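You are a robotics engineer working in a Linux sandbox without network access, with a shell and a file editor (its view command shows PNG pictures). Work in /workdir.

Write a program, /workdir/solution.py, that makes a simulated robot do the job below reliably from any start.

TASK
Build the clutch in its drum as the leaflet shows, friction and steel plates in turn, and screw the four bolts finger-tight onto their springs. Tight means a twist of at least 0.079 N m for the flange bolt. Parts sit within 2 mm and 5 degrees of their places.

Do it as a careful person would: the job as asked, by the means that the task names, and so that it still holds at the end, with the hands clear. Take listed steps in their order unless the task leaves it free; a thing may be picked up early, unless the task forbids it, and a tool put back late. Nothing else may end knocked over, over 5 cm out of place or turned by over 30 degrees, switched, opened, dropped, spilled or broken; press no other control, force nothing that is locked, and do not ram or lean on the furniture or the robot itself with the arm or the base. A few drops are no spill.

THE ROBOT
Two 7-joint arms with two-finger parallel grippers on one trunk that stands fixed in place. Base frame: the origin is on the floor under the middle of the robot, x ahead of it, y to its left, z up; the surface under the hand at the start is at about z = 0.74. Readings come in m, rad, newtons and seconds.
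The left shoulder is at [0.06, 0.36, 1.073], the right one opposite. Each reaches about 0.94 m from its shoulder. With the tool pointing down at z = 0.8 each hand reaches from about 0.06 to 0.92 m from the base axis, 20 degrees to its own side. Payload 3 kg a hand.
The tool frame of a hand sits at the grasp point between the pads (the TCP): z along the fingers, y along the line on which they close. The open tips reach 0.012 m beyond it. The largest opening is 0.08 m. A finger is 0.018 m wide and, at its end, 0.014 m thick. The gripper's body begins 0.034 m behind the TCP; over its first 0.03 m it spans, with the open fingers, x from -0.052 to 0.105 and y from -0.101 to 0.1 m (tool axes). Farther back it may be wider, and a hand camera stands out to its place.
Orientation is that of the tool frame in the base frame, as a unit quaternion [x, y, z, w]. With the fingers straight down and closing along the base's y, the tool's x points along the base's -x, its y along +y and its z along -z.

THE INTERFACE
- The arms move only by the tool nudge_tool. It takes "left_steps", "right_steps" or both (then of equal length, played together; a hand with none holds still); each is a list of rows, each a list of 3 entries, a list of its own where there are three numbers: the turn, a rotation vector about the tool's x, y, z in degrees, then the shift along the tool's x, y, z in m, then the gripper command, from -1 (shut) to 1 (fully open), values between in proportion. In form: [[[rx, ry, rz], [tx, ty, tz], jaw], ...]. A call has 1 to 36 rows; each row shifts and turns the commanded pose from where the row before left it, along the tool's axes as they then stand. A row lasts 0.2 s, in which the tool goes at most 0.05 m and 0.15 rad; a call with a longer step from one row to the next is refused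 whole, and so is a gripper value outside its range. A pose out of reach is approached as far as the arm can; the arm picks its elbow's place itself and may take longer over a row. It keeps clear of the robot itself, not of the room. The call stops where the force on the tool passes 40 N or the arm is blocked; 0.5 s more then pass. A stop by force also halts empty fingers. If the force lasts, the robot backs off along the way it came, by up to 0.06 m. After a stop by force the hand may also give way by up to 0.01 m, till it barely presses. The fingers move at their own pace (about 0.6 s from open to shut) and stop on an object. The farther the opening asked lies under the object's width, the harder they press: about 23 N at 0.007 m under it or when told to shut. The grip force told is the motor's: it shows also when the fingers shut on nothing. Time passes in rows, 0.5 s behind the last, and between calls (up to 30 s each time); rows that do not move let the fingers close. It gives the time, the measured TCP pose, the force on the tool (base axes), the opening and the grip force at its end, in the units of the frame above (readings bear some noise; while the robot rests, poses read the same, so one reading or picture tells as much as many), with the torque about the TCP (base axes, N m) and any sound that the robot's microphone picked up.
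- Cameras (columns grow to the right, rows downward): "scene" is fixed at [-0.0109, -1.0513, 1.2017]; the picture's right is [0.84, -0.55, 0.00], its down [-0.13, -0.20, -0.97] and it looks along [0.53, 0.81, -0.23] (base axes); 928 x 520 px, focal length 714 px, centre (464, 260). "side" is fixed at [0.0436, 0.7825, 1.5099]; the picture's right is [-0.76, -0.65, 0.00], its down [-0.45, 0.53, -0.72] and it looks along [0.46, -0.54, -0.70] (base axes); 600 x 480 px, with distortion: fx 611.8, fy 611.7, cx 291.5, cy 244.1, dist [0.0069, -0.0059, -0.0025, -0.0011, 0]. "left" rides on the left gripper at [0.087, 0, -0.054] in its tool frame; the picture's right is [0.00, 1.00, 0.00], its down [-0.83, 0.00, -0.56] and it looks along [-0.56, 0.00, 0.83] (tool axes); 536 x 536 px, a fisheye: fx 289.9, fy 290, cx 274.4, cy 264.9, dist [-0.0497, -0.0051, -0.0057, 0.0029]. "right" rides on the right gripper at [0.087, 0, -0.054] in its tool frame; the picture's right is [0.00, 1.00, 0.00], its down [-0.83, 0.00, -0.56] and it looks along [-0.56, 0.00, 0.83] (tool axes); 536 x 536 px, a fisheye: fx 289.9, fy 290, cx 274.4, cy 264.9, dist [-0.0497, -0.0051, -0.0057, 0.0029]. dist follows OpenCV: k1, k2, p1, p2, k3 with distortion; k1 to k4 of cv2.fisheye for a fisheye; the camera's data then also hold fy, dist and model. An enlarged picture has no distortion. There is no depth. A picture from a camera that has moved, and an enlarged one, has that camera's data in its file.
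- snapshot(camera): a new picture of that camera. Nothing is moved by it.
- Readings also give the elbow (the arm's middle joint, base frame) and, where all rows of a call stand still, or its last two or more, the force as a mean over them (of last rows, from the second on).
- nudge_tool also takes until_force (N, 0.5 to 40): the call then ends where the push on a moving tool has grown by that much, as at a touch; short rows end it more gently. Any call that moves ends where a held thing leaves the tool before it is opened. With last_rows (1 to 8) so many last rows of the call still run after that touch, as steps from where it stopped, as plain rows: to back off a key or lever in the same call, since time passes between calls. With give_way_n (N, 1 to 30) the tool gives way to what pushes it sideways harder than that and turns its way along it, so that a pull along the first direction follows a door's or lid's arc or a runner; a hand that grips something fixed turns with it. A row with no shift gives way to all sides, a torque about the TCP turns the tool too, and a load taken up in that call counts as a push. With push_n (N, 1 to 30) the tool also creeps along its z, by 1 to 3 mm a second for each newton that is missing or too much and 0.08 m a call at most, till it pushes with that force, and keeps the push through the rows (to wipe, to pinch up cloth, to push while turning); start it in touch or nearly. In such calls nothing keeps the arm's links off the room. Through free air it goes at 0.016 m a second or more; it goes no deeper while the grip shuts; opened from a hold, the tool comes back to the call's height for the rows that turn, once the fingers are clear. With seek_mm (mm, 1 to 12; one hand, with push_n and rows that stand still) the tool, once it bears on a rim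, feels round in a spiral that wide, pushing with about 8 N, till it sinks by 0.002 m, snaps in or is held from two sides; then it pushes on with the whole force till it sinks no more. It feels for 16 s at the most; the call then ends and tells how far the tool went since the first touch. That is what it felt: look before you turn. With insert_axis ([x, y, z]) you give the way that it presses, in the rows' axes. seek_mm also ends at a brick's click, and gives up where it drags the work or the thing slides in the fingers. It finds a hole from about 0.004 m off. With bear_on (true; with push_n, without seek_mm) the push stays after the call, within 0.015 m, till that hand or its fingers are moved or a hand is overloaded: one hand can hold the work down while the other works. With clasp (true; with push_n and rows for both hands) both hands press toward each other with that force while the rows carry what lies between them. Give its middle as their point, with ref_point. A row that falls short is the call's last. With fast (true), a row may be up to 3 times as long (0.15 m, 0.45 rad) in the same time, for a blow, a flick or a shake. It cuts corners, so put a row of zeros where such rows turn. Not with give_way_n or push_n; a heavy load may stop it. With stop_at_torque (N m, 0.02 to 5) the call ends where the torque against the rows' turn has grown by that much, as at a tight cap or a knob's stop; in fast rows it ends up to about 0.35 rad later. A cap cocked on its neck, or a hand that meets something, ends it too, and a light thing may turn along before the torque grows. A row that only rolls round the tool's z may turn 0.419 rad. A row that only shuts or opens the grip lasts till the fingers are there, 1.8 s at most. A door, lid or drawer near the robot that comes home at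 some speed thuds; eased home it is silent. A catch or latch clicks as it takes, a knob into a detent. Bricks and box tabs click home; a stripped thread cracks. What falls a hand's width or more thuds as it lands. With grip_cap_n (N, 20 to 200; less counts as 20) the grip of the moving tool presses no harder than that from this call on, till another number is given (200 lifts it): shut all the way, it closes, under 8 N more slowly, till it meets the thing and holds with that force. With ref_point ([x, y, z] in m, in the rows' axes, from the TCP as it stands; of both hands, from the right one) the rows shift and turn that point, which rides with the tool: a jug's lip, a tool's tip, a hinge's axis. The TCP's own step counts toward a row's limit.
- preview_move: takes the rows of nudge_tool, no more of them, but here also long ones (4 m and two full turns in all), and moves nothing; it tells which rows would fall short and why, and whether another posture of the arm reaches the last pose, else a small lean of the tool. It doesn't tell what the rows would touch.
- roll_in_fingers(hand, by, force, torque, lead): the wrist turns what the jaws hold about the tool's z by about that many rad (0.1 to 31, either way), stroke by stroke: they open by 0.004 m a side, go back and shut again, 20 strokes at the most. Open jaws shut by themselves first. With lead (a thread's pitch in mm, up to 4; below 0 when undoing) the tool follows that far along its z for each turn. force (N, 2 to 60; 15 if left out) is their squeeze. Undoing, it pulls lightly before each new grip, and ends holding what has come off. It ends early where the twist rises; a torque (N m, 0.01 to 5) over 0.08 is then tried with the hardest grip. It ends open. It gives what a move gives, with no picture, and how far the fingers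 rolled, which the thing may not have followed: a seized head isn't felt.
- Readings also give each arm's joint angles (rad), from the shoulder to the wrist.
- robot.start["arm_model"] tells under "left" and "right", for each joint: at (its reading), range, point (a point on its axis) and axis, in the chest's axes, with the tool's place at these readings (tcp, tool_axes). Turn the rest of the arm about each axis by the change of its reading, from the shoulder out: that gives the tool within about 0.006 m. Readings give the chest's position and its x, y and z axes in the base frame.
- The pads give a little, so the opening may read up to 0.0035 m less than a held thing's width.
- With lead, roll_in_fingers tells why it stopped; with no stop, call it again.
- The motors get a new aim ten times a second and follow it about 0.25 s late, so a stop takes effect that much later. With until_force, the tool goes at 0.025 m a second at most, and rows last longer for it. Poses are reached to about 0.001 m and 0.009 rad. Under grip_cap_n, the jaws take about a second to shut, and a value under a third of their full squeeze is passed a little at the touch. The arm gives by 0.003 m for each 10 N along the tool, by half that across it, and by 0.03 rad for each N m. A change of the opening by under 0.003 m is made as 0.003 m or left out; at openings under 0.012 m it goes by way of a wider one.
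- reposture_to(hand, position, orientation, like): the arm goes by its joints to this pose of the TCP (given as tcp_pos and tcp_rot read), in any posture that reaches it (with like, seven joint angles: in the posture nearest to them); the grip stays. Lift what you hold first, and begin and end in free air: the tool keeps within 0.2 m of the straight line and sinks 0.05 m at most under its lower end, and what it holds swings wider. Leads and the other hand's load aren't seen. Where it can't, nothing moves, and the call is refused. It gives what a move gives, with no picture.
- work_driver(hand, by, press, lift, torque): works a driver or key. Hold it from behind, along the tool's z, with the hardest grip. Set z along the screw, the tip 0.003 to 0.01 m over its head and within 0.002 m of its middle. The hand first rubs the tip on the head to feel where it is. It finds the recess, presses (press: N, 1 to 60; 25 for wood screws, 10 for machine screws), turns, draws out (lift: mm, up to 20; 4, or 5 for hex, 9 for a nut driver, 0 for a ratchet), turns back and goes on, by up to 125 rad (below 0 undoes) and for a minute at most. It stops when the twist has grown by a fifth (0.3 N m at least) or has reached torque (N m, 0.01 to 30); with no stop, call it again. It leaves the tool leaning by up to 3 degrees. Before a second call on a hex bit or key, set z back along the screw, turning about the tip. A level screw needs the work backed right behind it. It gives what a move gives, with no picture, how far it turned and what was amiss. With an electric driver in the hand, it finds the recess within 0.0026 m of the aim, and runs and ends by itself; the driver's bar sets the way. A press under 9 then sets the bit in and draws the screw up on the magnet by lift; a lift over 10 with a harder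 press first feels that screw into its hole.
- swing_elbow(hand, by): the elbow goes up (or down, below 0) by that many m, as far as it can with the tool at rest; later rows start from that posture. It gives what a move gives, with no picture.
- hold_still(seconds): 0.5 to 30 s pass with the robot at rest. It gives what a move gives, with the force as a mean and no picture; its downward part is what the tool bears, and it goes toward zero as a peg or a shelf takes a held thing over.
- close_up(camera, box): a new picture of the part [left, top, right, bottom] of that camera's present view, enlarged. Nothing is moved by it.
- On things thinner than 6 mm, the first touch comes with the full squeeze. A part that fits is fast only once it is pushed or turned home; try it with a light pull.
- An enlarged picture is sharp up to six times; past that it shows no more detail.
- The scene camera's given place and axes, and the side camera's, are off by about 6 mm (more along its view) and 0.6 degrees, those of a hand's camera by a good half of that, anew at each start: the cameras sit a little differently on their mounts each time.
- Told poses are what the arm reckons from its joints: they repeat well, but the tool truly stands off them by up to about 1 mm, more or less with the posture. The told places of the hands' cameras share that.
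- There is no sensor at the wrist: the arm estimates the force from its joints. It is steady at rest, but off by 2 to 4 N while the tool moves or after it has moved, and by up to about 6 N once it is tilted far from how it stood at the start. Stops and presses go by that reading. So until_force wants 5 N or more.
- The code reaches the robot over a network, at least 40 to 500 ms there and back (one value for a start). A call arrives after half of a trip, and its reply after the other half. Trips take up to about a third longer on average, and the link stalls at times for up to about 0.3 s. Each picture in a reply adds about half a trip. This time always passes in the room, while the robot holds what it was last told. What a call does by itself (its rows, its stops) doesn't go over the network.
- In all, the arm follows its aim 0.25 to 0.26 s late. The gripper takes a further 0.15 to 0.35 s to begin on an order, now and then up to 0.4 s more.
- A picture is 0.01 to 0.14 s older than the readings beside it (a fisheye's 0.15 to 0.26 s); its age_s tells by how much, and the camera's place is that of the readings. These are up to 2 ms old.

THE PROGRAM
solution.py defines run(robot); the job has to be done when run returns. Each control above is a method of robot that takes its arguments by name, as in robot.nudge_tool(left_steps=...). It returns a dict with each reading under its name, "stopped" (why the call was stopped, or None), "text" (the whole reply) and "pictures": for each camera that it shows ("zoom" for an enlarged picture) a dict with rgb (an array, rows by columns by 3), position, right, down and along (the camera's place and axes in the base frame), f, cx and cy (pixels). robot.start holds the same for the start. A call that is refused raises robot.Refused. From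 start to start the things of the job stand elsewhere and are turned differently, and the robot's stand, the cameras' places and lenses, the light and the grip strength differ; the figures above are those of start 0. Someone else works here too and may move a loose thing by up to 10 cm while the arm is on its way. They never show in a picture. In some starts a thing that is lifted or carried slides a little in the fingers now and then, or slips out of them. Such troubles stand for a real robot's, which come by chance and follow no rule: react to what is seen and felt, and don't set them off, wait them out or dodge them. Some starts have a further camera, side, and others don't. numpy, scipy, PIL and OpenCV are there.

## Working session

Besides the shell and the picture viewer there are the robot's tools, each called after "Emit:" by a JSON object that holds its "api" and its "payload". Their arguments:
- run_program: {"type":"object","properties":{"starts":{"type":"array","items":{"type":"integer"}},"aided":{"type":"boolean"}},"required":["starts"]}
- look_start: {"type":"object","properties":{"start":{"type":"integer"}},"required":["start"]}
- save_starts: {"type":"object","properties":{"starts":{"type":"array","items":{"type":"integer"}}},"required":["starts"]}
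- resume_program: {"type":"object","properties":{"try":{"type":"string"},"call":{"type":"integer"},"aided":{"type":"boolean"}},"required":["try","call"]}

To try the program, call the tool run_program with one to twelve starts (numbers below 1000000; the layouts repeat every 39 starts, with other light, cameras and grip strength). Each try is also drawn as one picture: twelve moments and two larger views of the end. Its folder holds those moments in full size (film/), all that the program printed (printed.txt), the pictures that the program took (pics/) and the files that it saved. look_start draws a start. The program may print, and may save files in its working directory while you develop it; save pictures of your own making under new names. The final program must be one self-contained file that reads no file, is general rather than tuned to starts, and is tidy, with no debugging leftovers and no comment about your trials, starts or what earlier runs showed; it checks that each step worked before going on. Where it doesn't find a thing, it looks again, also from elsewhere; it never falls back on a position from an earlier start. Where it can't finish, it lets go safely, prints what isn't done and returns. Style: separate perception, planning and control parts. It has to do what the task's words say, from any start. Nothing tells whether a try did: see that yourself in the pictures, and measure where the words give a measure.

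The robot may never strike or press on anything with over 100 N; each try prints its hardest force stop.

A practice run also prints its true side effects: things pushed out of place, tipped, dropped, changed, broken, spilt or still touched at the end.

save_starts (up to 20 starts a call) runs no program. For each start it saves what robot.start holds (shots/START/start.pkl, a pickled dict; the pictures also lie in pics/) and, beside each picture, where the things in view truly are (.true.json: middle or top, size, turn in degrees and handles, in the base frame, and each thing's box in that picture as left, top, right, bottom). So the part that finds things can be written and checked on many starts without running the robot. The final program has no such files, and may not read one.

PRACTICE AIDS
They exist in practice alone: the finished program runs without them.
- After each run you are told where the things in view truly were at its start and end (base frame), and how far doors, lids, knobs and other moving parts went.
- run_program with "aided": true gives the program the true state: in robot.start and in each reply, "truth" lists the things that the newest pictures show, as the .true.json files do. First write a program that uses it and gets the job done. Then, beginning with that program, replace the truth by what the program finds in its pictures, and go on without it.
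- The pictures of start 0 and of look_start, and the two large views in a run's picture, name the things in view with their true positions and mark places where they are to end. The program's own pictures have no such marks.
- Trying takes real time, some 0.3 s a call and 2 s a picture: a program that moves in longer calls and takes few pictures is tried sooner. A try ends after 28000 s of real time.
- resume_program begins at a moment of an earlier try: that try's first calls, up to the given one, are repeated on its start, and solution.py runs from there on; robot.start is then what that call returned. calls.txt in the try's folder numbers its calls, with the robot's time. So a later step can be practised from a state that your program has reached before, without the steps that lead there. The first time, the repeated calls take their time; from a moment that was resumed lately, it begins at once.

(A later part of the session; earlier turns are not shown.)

```bash
cd /workdir && cat src/g_job.py
```

```text
class Hands:
    """Both arms, and their ways among the things on the table."""

    def __init__(self, robot, scene):
        self.left, self.right = self.arms = Arm(robot, "left"), Arm(robot, "right")
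        self.reaches, self.scene = [arm.reach for arm in self.arms], scene

    def planner(self, arm, but=None):
        return Planner(arm.reach, self.scene.relief(but))

    def travel(self, arm, goal, load=None):
        bulk = carry(load.hold, load.shape.skin[::20]) if load else np.zeros((0, 3))
        arm.move(*self.planner(arm).route(arm.pose, goal, max(arm.opening, arm.gap), bulk), pace=0.7 if load else 1.0)

    def park(self, arm):
        berth = hand_pose((620, 560 * arm.reach.outward, self.scene.level + 310), 0)
        if length(place(berth) - place(arm.pose)) > 20:
            self.travel(arm, berth)

    def make_room_for(self, arm):
        self.park(self.right if arm is self.left else self.left)


# ======================================================================================
# The job: looking about
# ======================================================================================

class Lookout:
    """Takes the cameras where they see well, and keeps the scene up to date."""

    def __init__(self, hands):
        self.hands, self.scene = hands, hands.scene

    def overhead_view(self, arm, middle, aside):
        """A view straight down on a strip of the table."""
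        level, tiles = self.scene.level, []
        eye = np.array([600, middle + aside, level + 390])
        if arm.table_colour is None:
            arm.move(hand_pose(eye, 0) @ shift(-place(arm.mount)))
            arm.calibrate()
        arm.opening = 80
        for rows, pitch in (((865,), 0), ((635, 405), 24)):
            self.hands.travel(arm, hand_pose(eye, 0, pitch) @ shift(-place(arm.mount)))
            tiles += [arm.look(grid(1, 1, 1, 0) * (120, 132, 0) + (x, middle + y, level)) for x in rows for y in (-127, 127)]
        view = overhead(tiles, np.array([290, middle - 255]), np.array([980, middle + 255]), level, 1.7)
        arm.table_colour = view.table_colour = table_colour_in(view)
        return view

    def close_views(self, thing, margin, arm=None, yaw=0.0, pair=False):
        """Views of a thing by that arm, or by the other if it sees far better. A small thing is seen from two places."""
        framed = thing.outline(margin)
        distance = 130 + 1.1 * length(framed - thing.middle, axis=1).max()
        points = carry(thing.pose, thing.shape.skin[::len(thing.shape.skin) // 60])
        relief, asides = self.scene.relief(thing), (-48, 48) if pair or thing.shape.small else (0,)
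        options = [(*Planner(one.reach, relief).viewpoints(points, distance, yaw, asides), one) for one in self.hands.arms]
        cost, poses, arm = min(options, key=lambda option: option[0] + 3 * (option[2] is not (arm or self.hands.left)))
        if np.isinf(cost):
            raise Setback(f"no hand can look at the {thing.shape.name}")
        self.hands.make_room_for(arm)
        views = []
        for pose in sorted(poses, key=lambda pose: length(place(pose) - place(arm.pose))):
            self.hands.travel(arm, pose)
            if arm.opening < 80:
                arm.set_opening(80)
            views.append(arm.look(framed))
        return views

    def untwist(self, arm, thing):
        if not arm.untwisted:
            arm.mount = turn(-find_twist(thing, self.close_views(thing, 10, arm, pair=True)) * Z) @ arm.mount
            arm.untwisted = True

    def inspect(self, thing, arm=None, yaw=0.0):
        """Corrects a loose thing's pose from close views, and tells whether it is there."""
        views = self.close_views(thing, 16, arm, yaw, pair=lean(thing.pose) > 3)
        found = recognise(thing, views, neighbours(self.scene.things(thing), thing.middle))
        if found.support > 0.45:
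            thing.pose, thing.support = found.pose, found.support
        return found.support > 0.45

    def look_into_drum(self, part, attempt):
        """The part that is in that place or hangs above it, if there is one. Each attempt looks from another side."""
        views = self.close_views(part, 16, yaw=wrap(70 * attempt, 200), pair=True)
        return find_in_drum(part, views, [self.scene.drum] + self.scene.built)

    def survey(self, attempt):
        """Finds anew what lies on the table, and looks again from elsewhere while something that matters is missing."""
        scene = self.scene
        remembered, scene.loose = scene.loose, []
        for aside in np.roll((0, 90, -90), attempt):
            self.search(aside, remembered)
            if scene.next_shape() not in scene.missing() and (scene.built or not scene.missing()):
                break
        if not scene.drum:
            raise Setback("the drum is not in view")

    def search(self, aside, remembered):
        scene, (left, right) = self.scene, self.hands.arms
        views = [self.overhead_view(left, 520, aside), self.overhead_view(right, -220, aside)]
        self.hands.park(right)
        views.append(self.overhead_view(left, 150, aside))
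        if not scene.drum:
            drum = find_drum(views, scene.level)
            if not drum or drum.support < 0.45:
                return
            scene.drum, scene.leaflet = drum, find_leaflet(views, drum)
        self.untwist(left, scene.drum)
        round_drum = self.close_views(scene.drum, 10, yaw=aside, pair=True)
        if not scene.built:
            scene.drum = locate(DRUM, [scene.drum.pose], grid(1, 4, 4, 6), 1, round_drum, (5, 5, 5, 0.001, 0.001, 2))
            scene.level = scene.drum.pose[2, 3] - 0.4
        if not scene.boards:
            scene.boards, scene.pegboards = find_boards(views, scene.level)
        self.take_stock(filter(None, (find_again(thing, views + round_drum, scene.things()) for thing in remembered)))
        self.take_stock([thing for view in views if scene.lacks(small=False)
                         for thing in find_level_parts(view, scene.lacks(small=False), scene.level)])
        if scene.lacks(small=False):
            spots = [spot for view in views for spot in find_strays(view, scene.level, scene.things())]
            sights = [(self.close_views(Thing(RIM, shift(spot)), 55, yaw=aside, pair=True), spot) for spot in spots]
            self.take_stock([thing for pair, spot in sights + [(round_drum, carry(scene.drum.pose, 80 * Z))]
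                             for thing in find_leaning_parts(pair, scene.lacks(small=False), spot)])
        plates = [thing for thing in scene.loose if thing.shape in PLATE_PITCH]
        rails = [find_rails([min(views, key=lambda view: abs(view.camera[1, 3] - thing.pose[1, 3]))], place(thing.pose),
                            scene.level, neighbours(plates, thing.middle))
                 for thing in plates if all(length(thing.middle - place(known.pose)) > 60 for known in scene.rails)]
        scene.rails += [thing for thing in rails if thing.support > 0.4]
        if plates:
            self.untwist(right, min(plates, key=lambda thing: length(thing.middle - right.reach.shoulder)))
        small, ground = scene.lacks(small=True), scene.relief()
        self.take_stock([thing for view in views + round_drum if small for thing in find_small_parts(view, small, ground, scene.things())])

    def take_stock(self, sightings):
        """Enters the best sightings as loose parts, as many as are missing; doubtful ones get a close look first."""
        def crowded(thing, room):
            """Whether another part is that near: any small one as seen from above, or a large one of the same shape."""
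            return any(length((thing.middle - other.middle) * (1, 1, not thing.shape.small)) < room
                       for other in self.scene.loose + self.scene.built
                       if other is not thing and (other.shape is thing.shape or other.shape.small and thing.shape.small))

        def is_new(thing):
            return not crowded(thing, 10)

        def doubtful(thing):
            return thing.support < (0.62 if thing.shape.small else 0.5) or lean(thing.pose) > 10 or crowded(thing, thing.shape.radius + 18)

        for thing in sorted(sightings, key=lambda thing: doubtful(thing) - thing.support):
            if is_new(thing) and thing.shape in self.scene.missing():
                self.scene.loose.append(thing)
                if doubtful(thing) and not (self.inspect(thing) and is_new(thing)):
                    self.scene.loose.remove(thing)


# ======================================================================================
# The job: handling the parts
# ======================================================================================

class Load:
    """A part in a hand: its pose in the tool frame, and where it was taken from."""

    def __init__(self, arm, shape, hold, origin):
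        self.arm, self.shape, self.hold, self.origin = arm, shape, hold, origin

    @property
    def thing(self):
        return Thing(self.shape, self.arm.pose @ self.hold)

    def tool_for(self, pose):
        return pose @ inverse(self.hold)

    def check(self):
        """Corrects the pose in the hand by what the camera sees."""
        view = self.arm.look(self.thing.outline(9))
        held = recognise_held(self.shape, self.hold, view)
        if held.support < 0.4:
            raise Setback(f"the {self.shape.name} is not in the hand as it should be")
        seen = inverse(view.tool) @ held.pose
        self.hold = seen @ turn(-heading(inverse(self.hold) @ seen) * Z) if self.shape.small else seen


class Fitter:
    """Grips parts, carries them, and puts them in."""

    FINGER_TIGHT, THREAD_PITCH, HEAD = 0.079, 1.0, 24.6

    def __init__(self, hands):
        self.hands, self.scene, self.load = hands, hands.scene, None

    def pick(self, arm, move):
        """Grips and lifts a thing, after a last look at it."""
        thing, grasp, tool = move.thing, move.grasp, move.start @ move.grasp.tool
        self.hands.make_room_for(arm)
        arm.opening = self.hands.planner(arm, thing).opening(tool, grasp.width)
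        back = shift(25 * way_in(move.start, tool))
        self.hands.travel(arm, back @ tool)
        offset = find_offset(thing, arm.look(thing.outline(10)), neighbours(self.scene.things(thing), thing.middle))
        if offset is None:
            raise Setback(f"the {thing.shape.name} has moved")
        start, tool = offset @ move.start, offset @ tool
        arm.trim(back @ tool, 0.4)
        arm.feel_to(tool)
        if length(place(arm.pose) - place(tool)) > 2.5:
            raise Setback(f"the fingers met something on their way to the {thing.shape.name}")
        if grasp.press:
            arm.move(raised(arm.pose, -grasp.press), pace=0.02)
        if not arm.holds_something() or grasp.firm and not -3.5 < arm.gap - grasp.width < 2.2:
            raise Setback(f"the fingers did not close on the {thing.shape.name}")
        self.load = Load(arm, thing.shape, gripped(thing.shape, grasp, inverse(arm.pose) @ start), start)
        self.scene.loose.remove(thing)
        arm.move(raised(arm.pose, 30), pace=0.3)

    def set_down(self, goal, firm):
        """Lowers the load till it touches, and lets go of it. A firmly held one is set straight first."""
        load, arm = self.load, self.load.arm
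        self.hands.travel(arm, load.tool_for(raised(goal, 25)), load)
        if firm:
            load.check()
            arm.move(load.tool_for(raised(goal, 10)), pace=0.5)
            arm.trim(load.tool_for(raised(goal, 10)))
        arm.feel_to(load.tool_for(raised(goal, -0.5 if firm else -3)), 6)
        self.scene.loose.append(load.thing)
        self.let_go(arm, self.scene.loose[-1])

    def let_go(self, arm, thing):
        self.load = None
        arm.set_opening(self.hands.planner(arm, thing).opening(raised(arm.pose, 2), arm.gap + 1))
        arm.move(shift(25 * way_in(thing.pose, arm.pose)) @ arm.pose, pace=0.3)

    def insert(self, seat):
        """Lines the load up over its seat and lowers it as far as the fingers can take it."""
        def strain(end):
            return arm.reach.strain(load.tool_for(self.scene.drum.pose @ end))

        load, arm, fitting = self.load, self.load.arm, FITTINGS[self.load.shape]
        for _ in range(4):
            self.hands.travel(arm, load.tool_for(self.scene.drum.pose @ at_height(seat, fitting.hover + 4)), load)
            load.check()
            if np.isinf(strain(seat)):
                seat = min(alike_poses(load.shape, seat, 15), key=strain)
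                continue
            clutch = find_clutch(self.scene, arm.look(self.scene.drum.outline()), load.thing)
            hover, end = (load.tool_for(clutch @ at_height(seat, height)) for height in (fitting.hover, fitting.release))
            arm.move(hover, pace=0.5)
            arm.trim(hover)
            arm.feel_to(raised(end, 0 if load.shape in PLATE_PITCH else -1))
            if arm.pose[2, 3] > end[2, 3] + fitting.short and load.shape not in PLATE_PITCH:
                arm.seek(3)
            if arm.pose[2, 3] < end[2, 3] + fitting.short:
                if load.shape is STEEL:
                    arm.trim(end)
                return load.thing
            arm.move(at_height(arm.pose, hover[2, 3]), pace=0.3)
        raise Setback(f"the {load.shape.name} does not go into its place")

    def ease_down(self, plate):
        """Strokes a plate that hangs on the hub or the drum down and off its hold."""
        arm, drum = self.hands.left, self.scene.drum.pose
        high = -unit(axis(plate.pose) * (1, 1, 0))
        tool = min((hand_pose(carry(drum, (HUB_TOP + 0.7 + TIP) * Z), bearing(high) + way) for way in (-90, 90)),
                   key=lambda pose: arm.reach.strain(pose) + abs(arm.reach.yaw(pose)) / 120)
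        self.hands.make_room_for(arm)
        self.hands.travel(arm, shift(30 * Z - 2 * high) @ tool)
        arm.set_opening(74)
        for offset in (5 * Z - 2 * high, 2 * high):
            arm.feel_to(shift(offset) @ tool, 6)
        twist = wrap(heading(drum) - heading(plate.pose), plate.shape.period)
        arm.follow([arm.pose @ shift(polar(1.5, 45 * k)) @ turn((3 * np.sin(k / 2) - twist * min(1, k / 8)) * Z) for k in range(25)])
        arm.move(raised(arm.pose, 30), pace=0.3)

    def tighten(self, arm, bolt):
        """Screws a bolt down from straight above, till it has twice withstood well over the twist that is asked."""
        head = carry(bolt.pose, self.HEAD * Z)
        turner = min(self.hands.arms, key=lambda one: length(head - one.reach.shoulder))
        tool = turner.reach.upright(head, turner.reach.yaw(turner.pose))
        miss = inverse(tool) @ arm.pose
        if length(place(miss)) > 1.5 or lean(miss) > 3.5:
            if self.load:
                self.let_go(arm, bolt)
            self.hands.make_room_for(turner)
            turner.opening = 26
            self.hands.travel(turner, raised(tool, 25))
            turner.trim(raised(tool, 25))
            turner.feel_to(tool)
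        self.load, withstood = None, 0
        for _ in range(8):
            turns, twist = turner.screw(1.6 * self.FINGER_TIGHT, self.THREAD_PITCH)
            withstood += twist > 1.25 * self.FINGER_TIGHT
            if withstood == 2:
                break
            head[2] = max(head[2] - turns * self.THREAD_PITCH, self.scene.drum.pose[2, 3] + BOLT_HOME + self.HEAD)
            turner.feel_to(turner.reach.upright(head + 0.8 * Z, turner.reach.yaw(turner.pose)))
        self.let_go(turner, bolt)
        if withstood < 2:
            raise Setback("the bolt did not get tight")

    def free_hands(self):
        """Takes the hands up into free air, and sets down what is still held."""
        if self.load and not self.load.arm.holds_something():
            self.load = None
        load = self.load
        for arm in self.hands.arms:
            if not load or arm is not load.arm:
                arm.set_opening(max(arm.opening, arm.gap + 6 * (arm.opening == 0)))
            if arm.cramped:
                arm.unwind(self.scene.level + 220)
            elif arm.pose[2, 3] < self.scene.level + 130:
                arm.move(raised(arm.pose, 40), pace=0.3)
        if load:
            self.set_down(self.hands.planner(load.arm).refuge(Thing(load.shape, load.origin), load.hold, self.scene), firm=False)


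# ======================================================================================
# The job as a whole
# ======================================================================================

class Job:
    PATIENCE = 8

    def __init__(self, robot):
        self.scene = Scene()
        self.hands = Hands(robot, self.scene)
        self.lookout, self.fitter = Lookout(self.hands), Fitter(self.hands)
        self.setbacks, self.tried_grips, self.pending = 0, [], None

    def make(self, move):
        """Carries a move out, planned anew after a close look at its thing; tells whether it ended in the drum."""
        thing, arm = move.thing, getattr(self.hands, move.side)
        if not self.lookout.inspect(thing, arm, arm.reach.yaw(move.start @ move.grasp.tool)):
            raise Setback(f"the {thing.shape.name} is no longer where it was")
        move = plan_transfer([thing], self.scene, self.hands.reaches, self.tried_grips, thing.shape is self.scene.next_shape())
        if not move:
            return False
        arm = getattr(self.hands, move.side)
        self.tried_grips.append(move.start @ move.grasp.tool)
        self.fitter.pick(arm, move)
        if not move.to_seat:
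            self.fitter.set_down(move.goal, move.grasp.firm)
            return False
        self.pending = built_in(thing.shape, inverse(self.scene.drum.pose) @ move.goal, self.scene)
        finish = self.fitter.tighten if thing.shape is BOLT else self.fitter.let_go
        finish(arm, self.fitter.insert(self.pending.seat))
        return True

    def settle(self, tight):
        """Helps the pending part home if it hangs, and enters it as built in once it is seen in its place."""
        part, scene = self.pending, self.scene
        for attempt in range(4):
            found = self.lookout.look_into_drum(part, self.setbacks + attempt)
            if not found:
                return
            if part.shape is BOLT and not tight and found.pose[2, 3] < scene.level + FITTINGS[BOLT].release + 2:
                self.fitter.tighten(self.hands.left, found)
                tight = True
            elif length(found.middle - part.middle) < 2.2 and lean(found.pose) < (6 if part.shape.small else 2):
                scene.built.append(part)
                scene.loose, self.pending = [thing for thing in scene.loose if length((thing.middle - part.middle)[:2]) > 10], None
                return
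            elif part.shape in PLATE_PITCH and attempt < 3:
                self.fitter.ease_down(found)
            else:
                scene.loose.append(found)
                return

    def drum_is_free(self, shape):
        """Whether a plate that went missing on its way is seen not to lie on the stack."""
        lost = self.pending and shape in PLATE_PITCH and shape in self.scene.missing()
        return not lost or self.lookout.look_into_drum(self.scene.built[-1], self.setbacks)

    def fit_part(self, shape):
        """Brings one part of that shape into the clutch."""
        scene = self.scene
        for _ in range(10):
            things = [thing for thing in scene.loose if thing.shape is shape]
            if not things or not self.drum_is_free(shape):
                raise Setback(f"a {shape.name} is nowhere to be seen")
            move = shape is HUB and plan_ahead(scene, self.hands.reaches, self.tried_grips)
            move = move or plan_next(things, scene, self.hands.reaches, self.tried_grips)
            if not move:
                break
            if self.make(move):
                self.settle(tight=True)
                if self.pending:
                    raise Setback(f"the {shape.name} does not sit in its place")
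                return
        raise Setback(f"the {shape.name} cannot be brought to the drum")

    def next_step(self):
        if self.setbacks:
            self.fitter.free_hands()
        if self.pending:
            self.settle(tight=False)
            if not self.pending:
                return
        if self.setbacks or all(thing.shape is not self.scene.next_shape() for thing in self.scene.loose):
            self.lookout.survey(self.setbacks)
        self.fit_part(self.scene.next_shape())

    def work(self):
        """Builds as much of the clutch as it can; gives the parts that are left."""
        while self.scene.next_shape() and self.setbacks < self.PATIENCE:
            try:
                self.next_step()
                self.setbacks, self.tried_grips = 0, []
            except Setback as setback:
                print(f"Setback: {setback}.")
                self.setbacks += 1
        for step in [self.fitter.free_hands] + [functools.partial(self.hands.park, arm) for arm in self.hands.arms]:
            with contextlib.suppress(Setback):
                step()
        return ORDER[len(self.scene.built):]


def run(robot):
    left_over = Job(robot).work()
    if left_over:
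        print("Not fitted: " + ", ".join(shape.name for shape in left_over) + ".")
    else:
        print("The clutch is built and its four bolts are tight.")
```

```bash
cd /workdir && cat src/f_control.py src/a_geometry.py; cat dev/debug.py dev/why.py dev/simplan.py dev/tools.py
```

```text
# ======================================================================================
# Control: moving an arm, gripping, and taking pictures with its camera
# ======================================================================================

class Setback(Exception):
    """A step did not work out; the scene has to be looked at again."""


class Arm:
    def __init__(self, robot, side):
        self.robot, self.side = robot, side
        self.reach = Reach(robot.start, side)
        self.lens = robot.start["pictures"][side]
        self.mount, self.untwisted, self.table_colour = CAMERA_MOUNT, False, None
        self.reading = robot.start
        self.opening, self.cramped = 80.0, False

    def call(self, control, **arguments):
        try:
            return getattr(self.robot, control)(**arguments)
        except self.robot.Refused as refusal:
            raise Setback(f"{control} was refused: {refusal}") from refusal

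    def read(self, name):
        return np.array(self.reading[f"{self.side}_{name}"])

    @property
    def pose(self):
        pose = shift(1000 * self.read("tcp_pos"))
        pose[:3, :3] = Rotation.from_quat(self.read("tcp_rot")).as_matrix()
        return pose

    @property
    def gap(self):
        return 1000 * float(self.read("finger_gap"))

    def rows(self, poses):
        steps = [inverse(a) @ b for a, b in zip([self.pose] + poses, poses)]
        return [[rotation_of(step).tolist(), (place(step) / 1000).tolist(), self.opening / 40 - 1] for step in steps]

    def follow(self, poses, **options):
        """Goes through the poses, one to a row; gives the reason for a stop, if there was one."""
        rows = self.rows(poses)
        for first in range(0, len(rows), 36):
            self.reading = self.call("nudge_tool", **{f"{self.side}_steps": rows[first:first + 36]}, **options)
            if "left the tool" in (self.reading["stopped"] or ""):
                raise Setback(f"a part slipped out of the {self.side} hand")
            if self.reading["stopped"]:
                return self.reading["stopped"]
        return None

    def move(self, *goals, pace=1.0):
        poses = [pose for a, b in zip((self.pose,) + goals, goals) for pose in self.reach.glide(a, b, pace)]
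        stop = self.follow(poses + 2 * poses[-1:])
        miss = inverse(goals[-1]) @ self.pose
        if stop or length(place(miss)) > 12 or length(rotation_of(miss)) > 5:
            self.cramped = "force" not in (stop or "")
            raise Setback(f"the {self.side} arm did not arrive: {stop or 'it fell short'}")

    def unwind(self, height):
        """Takes the hand up to that height, and the arm back to the posture it started in."""
        self.follow(self.reach.glide(self.pose, at_height(self.pose, max(height, self.pose[2, 3])), 0.5))
        position, orientation, joints = (list(self.robot.start[f"{self.side}_{name}"]) for name in ("tcp_pos", "tcp_rot", "joint angles"))
        self.cramped = False
        self.reading = self.call("reposture_to", hand=self.side, position=position, orientation=orientation, like=joints)

    def feel_to(self, goal, force=7):
        """Goes slowly towards the goal, and stops at a touch."""
        self.follow(self.reach.glide(self.pose, goal, 0.12), until_force=force)

    def seek(self, radius):
        """Lets the held part feel for its hole, straight down."""
        self.follow([self.pose] * 3, push_n=8, seek_mm=radius, insert_axis=(-self.pose[2, :3]).tolist())

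    def screw(self, torque, pitch):
        """Turns a bolt with the fingers for a while; gives the turns made, and the twist that stopped them."""
        self.reading = self.call("roll_in_fingers", hand=self.side, by=31, force=40, torque=torque, lead=pitch)
        self.opening, stop = self.gap, self.reading["stopped"] or ""
        if "nothing" in stop or "force" in stop:
            raise Setback("the fingers lost the bolt")
        slip = re.search(r"at about ([\d.]+) N m", stop)
        return self.reading.get("fingers rolled", 0) / (2 * np.pi), float(slip[1]) if slip else torque * ("torque asked" in stop)

    def trim(self, goal, tolerance=0.25):
        """Works the hand onto the goal with a dying wobble, which overcomes the friction in the joints."""
        wobble = [shift((1 - k / 9) * polar(1.8, 120 * k, (-1) ** k)) for k in range(10)]
        for _ in range(3):
            miss = inverse(goal) @ self.pose
            if length(place(miss)) < tolerance and length(rotation_of(miss)) < 2 * tolerance:
                return
            self.follow([step @ goal for step in wobble] + [goal] * 2)

    def set_opening(self, opening):
        self.opening = float(np.clip(opening, 0, 80))
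        self.follow([self.pose] * 3)

    def holds_something(self):
        self.set_opening(0)
        return self.gap > 1.2

    def lens_pixels(self, points):
        seen = carry(inverse(self.pose @ self.mount), points)
        off_axis = np.arctan2(length(seen[:, :2], axis=1), seen[:, 2])
        bent = off_axis * np.polyval(np.r_[self.lens["dist"][::-1], 1], off_axis ** 2)
        return unit(seen[:, :2]) * bent[:, None] * self.lens["f"] + (self.lens["cx"], self.lens["cy"])

    def look(self, points):
        """An enlarged view that takes in the points."""
        pixels = self.lens_pixels(points).clip(8, np.array(self.lens["rgb"].shape[1::-1]) - 9)
        box = np.r_[pixels.min(0) - 4, pixels.max(0) + 4].round().astype(int).tolist()
        picture = self.call("close_up", camera=self.side, box=box)["pictures"]["zoom"]
        tool = self.pose
        axes = np.c_[picture["right"], picture["down"], picture["along"]]
        tool[:3, :3] = Rotation.from_matrix(axes @ CAMERA_MOUNT[:3, :3].T).as_matrix()
        return View(picture, tool, self.mount, self.gap, self.table_colour)

    def calibrate(self):
        self.mount, views = CAMERA_MOUNT, []
        for opening in (30, 80):
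            self.set_opening(opening)
            for finger in np.split(finger_edges(self.gap)[:, :3], 2):
                views.append(self.look(carry(self.pose, (finger[:, None] + grid(7, 7, 7, 7)).reshape(-1, 3))))
        self.mount, support = find_mount(views)
        return support
"""Builds a multi-plate clutch in its drum and screws down its four spring bolts.

Parts of this file: geometry, shapes, perception, planning, control and the job itself.
Lengths are in mm and angles in degrees, except in calls to the robot. A pose is a 4 x 4 matrix.
"""
import collections
import contextlib
import copy
import functools
import itertools
import re

import cv2
import numpy as np
from scipy.spatial import ConvexHull
from scipy.spatial.transform import Rotation

# ======================================================================================
# Geometry
# ======================================================================================

X, Y, Z = np.eye(3)
inverse = np.linalg.inv
length = np.linalg.norm


def unit(vectors):
    return vectors / (length(vectors, axis=-1, keepdims=True) + 1e-12)


def shift(vector):
    pose = np.eye(4)
    pose[:3, 3] = vector
    return pose


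def turn(rotation_vector):
    pose = np.eye(4)
    pose[:3, :3] = cv2.Rodrigues(np.radians(np.asarray(rotation_vector, float)))[0]
    return pose


def rotation_of(pose):
    return Rotation.from_matrix(pose[:3, :3]).as_rotvec(degrees=True)


def place(pose):
    return pose[..., :3, 3]


def axis(pose):
    return pose[..., :3, 2]


def carry(pose, points):
    return np.asarray(points, float) @ pose[:3, :3].T + pose[:3, 3]


def bearing(vector):
    return np.degrees(np.arctan2(vector[..., 1], vector[..., 0]))


def heading(pose):
    """The turn about z that is left of a pose when its lean is taken out."""
    return np.degrees(np.arctan2(pose[..., 1, 0] - pose[..., 0, 1], pose[..., 0, 0] + pose[..., 1, 1]))


def angle_between(a, b):
    return np.degrees(np.arctan2(length(np.cross(a, b)), np.dot(a, b)))


def lean(pose):
    return np.degrees(np.arccos(np.clip(pose[..., 2, 2], -1, 1)))


def swing(a, b):
    """The shortest turn that takes direction a to direction b."""
    return turn(unit(np.cross(a, b)) * angle_between(a, b))


def wrap(angle, period=360.0):
    return (angle + period / 2) % period - period / 2


def polar(radius, angle, height=0.0):
    radius, angle, height = np.broadcast_arrays(radius, np.radians(angle), height)
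    return np.stack([radius * np.cos(angle), radius * np.sin(angle), height], axis=-1)


def span(first, last, step):
    """Numbers from first to last that lie at most `step` apart."""
    return np.linspace(first, last, int(np.ceil(abs(last - first) / step)) + 1)


def spread(reach, step):
    return np.arange(-(reach // step), reach // step + 1) * step


def grid(step, *reaches):
    return np.stack(np.meshgrid(*[spread(reach, step) for reach in reaches]), axis=-1).reshape(-1, len(reaches))


def raised(pose, height):
    return shift(height * Z) @ pose


def at_height(pose, height):
    return raised(pose, height - pose[2, 3])


def spun(pose, period, step):
    """The pose turned about its own axis in steps, all through one period."""
    return [pose @ turn(angle * Z) for angle in np.arange(0, max(period, step), step)]


DOWN = turn(180 * Y)


import pickle, time as _time, traceback
np.set_printoptions(precision=1, suppress=True, linewidth=200)
_LOG = open('log.txt', 'w'); _N = [0, 0]; _TR = [None]
def _f(x): return f'{x:.2f}' if isinstance(x, (float, np.floating)) else '(' + ' '.join(f'{v:.1f}' for v in x.ravel()) + ')' if isinstance(x, np.ndarray) else x
def log(*a): print(f'c{_N[1]}', *map(_f, a), file=_LOG, flush=True)
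def six(T): return np.r_[place(T), rotation_of(T)]
def pos(T): return np.r_[place(T), heading(T), lean(T)]
def _save(v, pic, mount, side):
    v.n = _N[0]; _N[0] += 1
    pickle.dump(dict(pic=pic, png=cv2.imencode('.png', np.uint8(np.clip(v.rgb, 0, 255))[..., ::-1])[1], tool=v.tool, mount=mount, gap=v.gap, side=side, tc=v.table_colour, truth=_TR[0]), open(f'v{v.n:03d}.pkl', 'wb'))
def _wrap(cls, name, after=None, before=None):
    old = getattr(cls, name) if cls else globals()[name]
    def new(*a, **k):
        if before: before(*a, **k)
        r = old(*a, **k)
        if after: after(r, *a, **k)
        return r
    setattr(cls, name, new) if cls else globals().__setitem__(name, new)
_pic = lambda v: dict(f=v.focal, cx=v.centre[0] + .5, cy=v.centre[1] + .5)
_wrap(Arm, 'look', lambda v, s, *a: _save(v, _pic(v), s.mount, s.side))
_wrap(Lookout, 'overhead_view', lambda v, s, arm, *a: _save(v, _pic(v), inverse(v.tool) @ v.camera, arm.side))
_FITS = []; _Q = [0]
def _true(th):
    c = [t for t in (_TR[0] or []) if isinstance(t, dict) and th.shape.name in t.get('name', '') and 'centre' in t]
    if not c: return ''
    t = min(c, key=lambda t: length(np.array(t['centre']) * 1000 - th.middle)); d = th.middle - np.array(t['centre']) * 1000
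    return f"err{_f(d)} T{t.get('tilt')}" if length(d) < 30 else ''
def _fit(r, shape, guesses, offsets, step, views, *a, **k):
    if not _Q[0]: log('    fit', len(_FITS), shape.name[:6], [v.n for v in views], pos(r.pose), 's', r.support, _true(r))
    _FITS.append((shape.name, r.pose, [v.n for v in views], r.support, guesses[len(guesses) // 2])); pickle.dump(_FITS, open('fits.pkl', 'wb'))
_wrap(None, 'locate', _fit)
for _n in ('find_small_parts', 'find_large_parts', 'find_rails', 'find_boards', 'find_again'): _wrap(None, _n, lambda *a, **k: _Q.__setitem__(0, 0), lambda *a, **k: _Q.__setitem__(0, 1))
_wrap(Arm, 'calibrate', lambda r, s: log('cal', s.side, r, six(s.mount @ inverse(CAMERA_MOUNT))))
_wrap(Arm, 'feel_to', lambda r, s, g, *a: log('    feel', s.side[0], 'miss', place(s.pose) - place(g), 'F', s.read('wrist_force'), 'j', s.read('joint angles')))
_wrap(Arm, 'seek', lambda r, s, *a: log('    seek', place(s.pose), s.read('wrist_force')), lambda s, *a: log('    seek from', place(s.pose)))
_wrap(Lookout, 'survey', lambda r, s, *a: log('SURVEY level', s.scene.level, 'rails', len(s.scene.rails), *[f'{t.shape.name[:3]}({t.middle[0]:.0f},{t.middle[1]:.0f},L{lean(t.pose):.0f},{t.support:.2f})' for t in s.scene.loose]))
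_wrap(Fitter, 'pick', lambda r, s, arm, t: log('    held gap', arm.gap), lambda s, arm, t: log('  pick', t.thing.shape.name[:3], arm.side, 'cost', t.cost, 'grasp', t.grasp.cost, 'w', t.grasp.width, 'firm' * t.grasp.firm, 'seat' * int(t.to_seat), pos(t.start @ t.grasp.tool @ DOWN), '->', pos(t.goal @ t.grasp.tool @ DOWN)))
_H = [None]
_wrap(Load, 'check', lambda r, s: log('    slid', np.r_[place(s.hold) - place(_H[0]), rotation_of(s.hold @ inverse(_H[0]))]), lambda s: _H.__setitem__(0, s.hold))
_wrap(None, 'find_clutch', lambda r, sc, *a: sc.built and log('    play', ' '.join(f'{x:.2f}' for x in pos(sc.built[0].seat)[[0, 1, 3]])))
_wrap(Fitter, 'ease_down', None, lambda s, t: log('  EASE', pos(t.pose), 'high', bearing(-axis(t.pose))))
_wrap(Fitter, 'let_go', None, lambda s, arm, t: log('    let go', pos(t.pose), 'tool', pos(arm.pose @ DOWN)[3:]))
def _state(s):
    sc = s.scene; T = lambda t: t and (t.shape.name, t.pose, t.support, t.seat)
    d = {k: [T(t) for t in v] if k != 'boards' and isinstance(v, list) else T(v) if isinstance(v, Thing) else v for k, v in vars(sc).items()}
    pickle.dump((d, [(a.mount, a.table_colour, a.opening, a.untwisted) for a in s.hands.arms]), open(f'state{_N[1]}.pkl', 'wb'))
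def _restore(s, blob):
    d, arms = pickle.loads(blob); S = {x.name: x for x in globals().values() if isinstance(x, Shape)}; T = lambda t: Thing(S[t[0]], *t[1:])
    for k, v in d.items(): setattr(s.scene, k, [T(t) for t in v] if k != 'boards' and isinstance(v, list) else T(v) if isinstance(v, tuple) else v)
    for a, x in zip(s.hands.arms, arms): a.mount, a.table_colour, a.opening, a.untwisted = (x + (False,))[:4]
_wrap(Job, 'fit_part', None, lambda s, shape: (_state(s), log('PART', len(s.scene.built), shape.name, 't', s.hands.left.robot.last['time'], 'cpu', _time.process_time())))
_wrap(None, 'find_twist', lambda r, *a: log('twist', r))
_wrap(Job, 'settle', lambda r, s, **k: log('  seated', not s.pending))
_wrap(Job, 'work', lambda r, s: log('DONE left', len(r), 't', s.hands.left.robot.last['time']))
_STATE = None
_init = Job.__init__
def _init2(s, robot):
    if _STATE: _N[1] = _STATE[0]
    _init(s, Spy(robot))
    if _STATE: _restore(s, _STATE[1])
Job.__init__ = _init2
_wrap(Setback, '__init__', lambda r, s, *a: log('SETBACK', *a))
class Spy:
    def __init__(s, robot):
        s.robot = robot; s.start = s.last = dict(robot.start); s.Refused = robot.Refused
        if 'left' not in s.start['pictures'] or 'left_tcp_pos' not in s.start:
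            r = {h: s.snapshot(camera=h) for h in ('left', 'right')}
            s.start = {**s.start, **s.hold_still(seconds=0.5), 'pictures': {h: r[h]['pictures'][h] for h in r}}
    def __getattr__(s, name):
        def call(**k):
            _N[1] += 1
            try: r = getattr(s.robot, name)(**k)
            except s.Refused as e: log('REFUSED', name, e); raise
            if 'time' in r: s.last = r
            if r.get('truth'): _TR[0] = r['truth']
            extra = {a: b for a, b in r.items() if b is not None and a not in ('pictures', 'text', 'truth', 'time') and not any(w in a for w in ('tcp_', 'joint', 'elbow', 'chest', '_torque', 'wrist', 'finger_gap', 'grasp_force'))}
            if r.get('stopped') or name == 'roll_in_fingers' or 'seek_mm' in k or any('sound' in x or 'heard' in x for x in r): log('    !', name, extra)
            return r
        return call
_run = run
def run(robot):
    try: _run(robot)
    except Exception: log('CRASH', traceback.format_exc()[-900:]); print('CRASH')
_wrap(None, 'find_strays', lambda r, v, *a: r and log('  strays', v.n, *r))
_wrap(None, 'find_leaning_parts', lambda r, vs, sh, spot: log('  leaning', [v.n for v in vs], spot, *[f'{t.shape.name[:3]}{_f(pos(t.pose))}{t.support:.2f}' for t in r]))
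exec(open('/workdir/dev/tools.py').read())
R=reaches()
def advance(sc,n,keep):
    for shape in ORDER[len(sc.built):n]:
        t=[t for t in sc.loose if t.shape is shape and t is not keep][0]; seat=seats(shape,sc.built)[0]; sc.loose.remove(t); sc.built.append(built_in(shape,seat,sc))
def why(run,c,xy,n,drop=()):
    sc=loadscene(run,c or states(run)[0]); near=lambda xy:min(sc.loose,key=lambda t:length(t.middle[:2]-xy)); th=near(xy)
    for d in drop: sc.loose.remove(near(d))
    advance(sc,n,th); rel=sc.relief(th); print(run,th.shape.name,pos(th.pose),'axis',axis(th.pose),'drum',place(sc.drum.pose)[:2],'leaf',pos(sc.leaflet.pose)[[0,1,3]])
    for r in R:
        P=Planner(r,rel); C=collections.Counter(); ok=[]
        for g in grasps(th.shape):
            for s in alike_poses(th.shape,th.pose,10):
                tool=s@g.tool; o=g.width+5
                if abs(tool[2,1])>.36 or lean(tool@DOWN)>64: continue
                if rel.depth(carry(tool,finger_skin(round(o))),0)>0: C['finger']+=1
                elif rel.depth(carry(tool,HAND_SKIN),0)>0: C['hand']+=1
                elif rel.depth(r.skin(tool,o),0)>0: C['wrist']+=1
                elif np.isinf(r.strain(tool)): C['strain']+=1
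                elif np.isinf(c:=P.roomiest(s[None],g,P.awkwardness(th,tool[None],True),np.inf)[0]): C['wayin']+=1
                else: ok.append((round(c+g.cost,1),g.width,round(lean(g.tool@DOWN)),round(heading(tool@DOWN)),round(lean(tool@DOWN))))
        print('  ',r.side,dict(C),len(ok),[tuple(map(float,o)) for o in sorted(ok)[:3]])
    H=rel.layers[0].reshape(rel.CELLS); i,j=(th.middle[:2]-rel.CORNER).astype(int)
    im=cv2.applyColorMap(np.uint8(np.sqrt((H[i-130:i+130,j-130:j+130]-sc.level).clip(0)/265)*255),cv2.COLORMAP_TURBO)
    for p in carry(th.pose,th.shape.skin): im[int(p[0]-rel.CORNER[0])-i+130,int(p[1]-rel.CORNER[1])-j+130]=255
    return im[::-1,::-1]
if __name__=='__main__':
  sheet([why('018_start3',644,(778,57),0),why('018_start4',0,(813,-17),8,[(798,-27)]),why('018_start5',0,(864,192),10),why('018_start10',0,(808,147),14),why('018_start37',0,(789,45),10)],5)
exec(open('/workdir/dev/tools.py').read())
R=reaches()
def simulate(sc,name):
    out=[]; t00=time.process_time()
    while not sc.built and (t:=plan_ahead(sc,R,[])): out.append('AHEAD '+tell(t)); t.thing.pose=t.goal
    out.append(f'{time.process_time()-t00:.0f}s')
    for shape in ORDER[len(sc.built):]:
        things=[t for t in sc.loose if t.shape is shape]
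        for k in range(6):
            t0=time.process_time(); t=things and plan_next(things,sc,R,[]); dt=time.process_time()-t0
            if not t or t.cost>9 and shape.small: out.append(tell(t)+f' {dt:.0f}s')
            if not t: print(name,*out,shape.name,sep=' | '); return
            if t.to_seat:
                sc.loose.remove(t.thing); sc.built.append(built_in(shape,inverse(sc.drum.pose)@t.goal,sc)); break
            t.thing.pose=t.goal
    print(name,*out,f'{time.process_time()-t00:.0f}s',sep=' | ')
if __name__=='__main__':
  for a in sys.argv[1:]:
    run,_,c=a.partition(':'); simulate(loadscene(run,c or states(run)[0]),a)
import sys,os,glob,pickle,json,time
ROOT='/workdir/'
for f in sorted(glob.glob(ROOT+'src/[a-y]_*.py')): exec(compile(open(f).read(),f,'exec'))
np.set_printoptions(precision=2,suppress=True,linewidth=200)
def oldview(f,mount=CAMERA_MOUNT):
    d=pickle.load(open(ROOT+f,'rb'))
    cam=shift(d['position']*1000); cam[:3,:3]=Rotation.from_matrix(np.array([d['right'],d['down'],d['along']]).T).as_matrix()
    return View(d,cam@inverse(CAMERA_MOUNT),mount,d['gap']*1000,np.array([82,100,117.]))
def loadview(run,n):
    d=sorted(glob.glob(ROOT+f'runs/{run}'))[0]; f=glob.glob(f'{d}/v{n:03d}*.pkl')[0]
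    m=pickle.load(open(f,'rb')); m['pic']['rgb']=cv2.imdecode(m['png'],1)[...,::-1]
    v=View(m['pic'],m['tool'],m['mount'],m['gap'],m.get('tc',np.array([82,100,117.]))); v.meta=m; return v
def six(T): return np.r_[place(T),rotation_of(T)]
def draw(v,things=(),k=1.5,gain=1.3,others=(),pts=None,rot=True):
    im=cv2.resize(cv2.convertScaleAbs(v.image[...,::-1],alpha=gain),None,fx=k,fy=k,interpolation=cv2.INTER_CUBIC)
    sets=[v.edges_of(t.shape,t.pose,[o for o in others if o is not t])[0] for t in things]+([] if pts is None else [pts])
    for P,c in zip(sets,itertools.cycle([(0,255,0),(0,0,255),(255,255,0),(255,0,255),(0,255,255)])):
        for u in v.project(P): cv2.circle(im,tuple(int(x) for x in np.clip((u+.5)*k*16-8,-1e6,1e6)),13,c,-1,cv2.LINE_AA,4)
    return im[::-1,::-1].copy() if rot else im
def sheet(ims,cols,out='/tmp/a.png'):
    ims=list(ims); ims+=[ims[0]*0]*(-len(ims)%cols)
    cv2.imwrite(out,np.vstack([np.hstack(ims[i:i+cols]) for i in range(0,len(ims),cols)]))
def pos(T): return np.r_[place(T), heading(T), lean(T)]
SH={s.name:s for s in list(globals().values()) if isinstance(s,Shape)}
def fits(run): return pickle.load(open(sorted(glob.glob(ROOT+f'runs/{run}'))[0]+'/fits.pkl','rb'))
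def loadscene(run,call):
    d,arms=pickle.load(open(ROOT+f'runs/{run}/state{call}.pkl','rb')); sc=Scene(); T=lambda t:Thing(SH[t[0]],*t[1:])
    for k,v in d.items(): setattr(sc,k,[T(t) for t in v] if k!='boards' and isinstance(v,list) else T(v) if isinstance(v,tuple) else v)
    return sc
def states(run): return sorted(int(f.split('state')[-1][:-4]) for f in glob.glob(ROOT+f'runs/{run}/state*.pkl'))
def reaches(): 
    st=pickle.load(open(ROOT+'shots/0/start.pkl','rb')); return [Reach(st,s) for s in('left','right')]
def tell(t):
    if not t: return 'NONE'
    a,b=t.start@t.grasp.tool@DOWN,t.goal@t.grasp.tool@DOWN
    return f"{t.thing.shape.name[:3]}({t.thing.middle[0]:.0f},{t.thing.middle[1]:.0f},L{lean(t.thing.pose):.0f}) {t.side[0]} c{t.cost:.1f} g{t.grasp.cost:.1f} w{t.grasp.width:.0f} {heading(a):.0f}/{lean(a):.0f}->{heading(b):.0f}/{lean(b):.0f} "+('seat' if t.to_seat else f'rest{lean(t.goal):.0f}')
```

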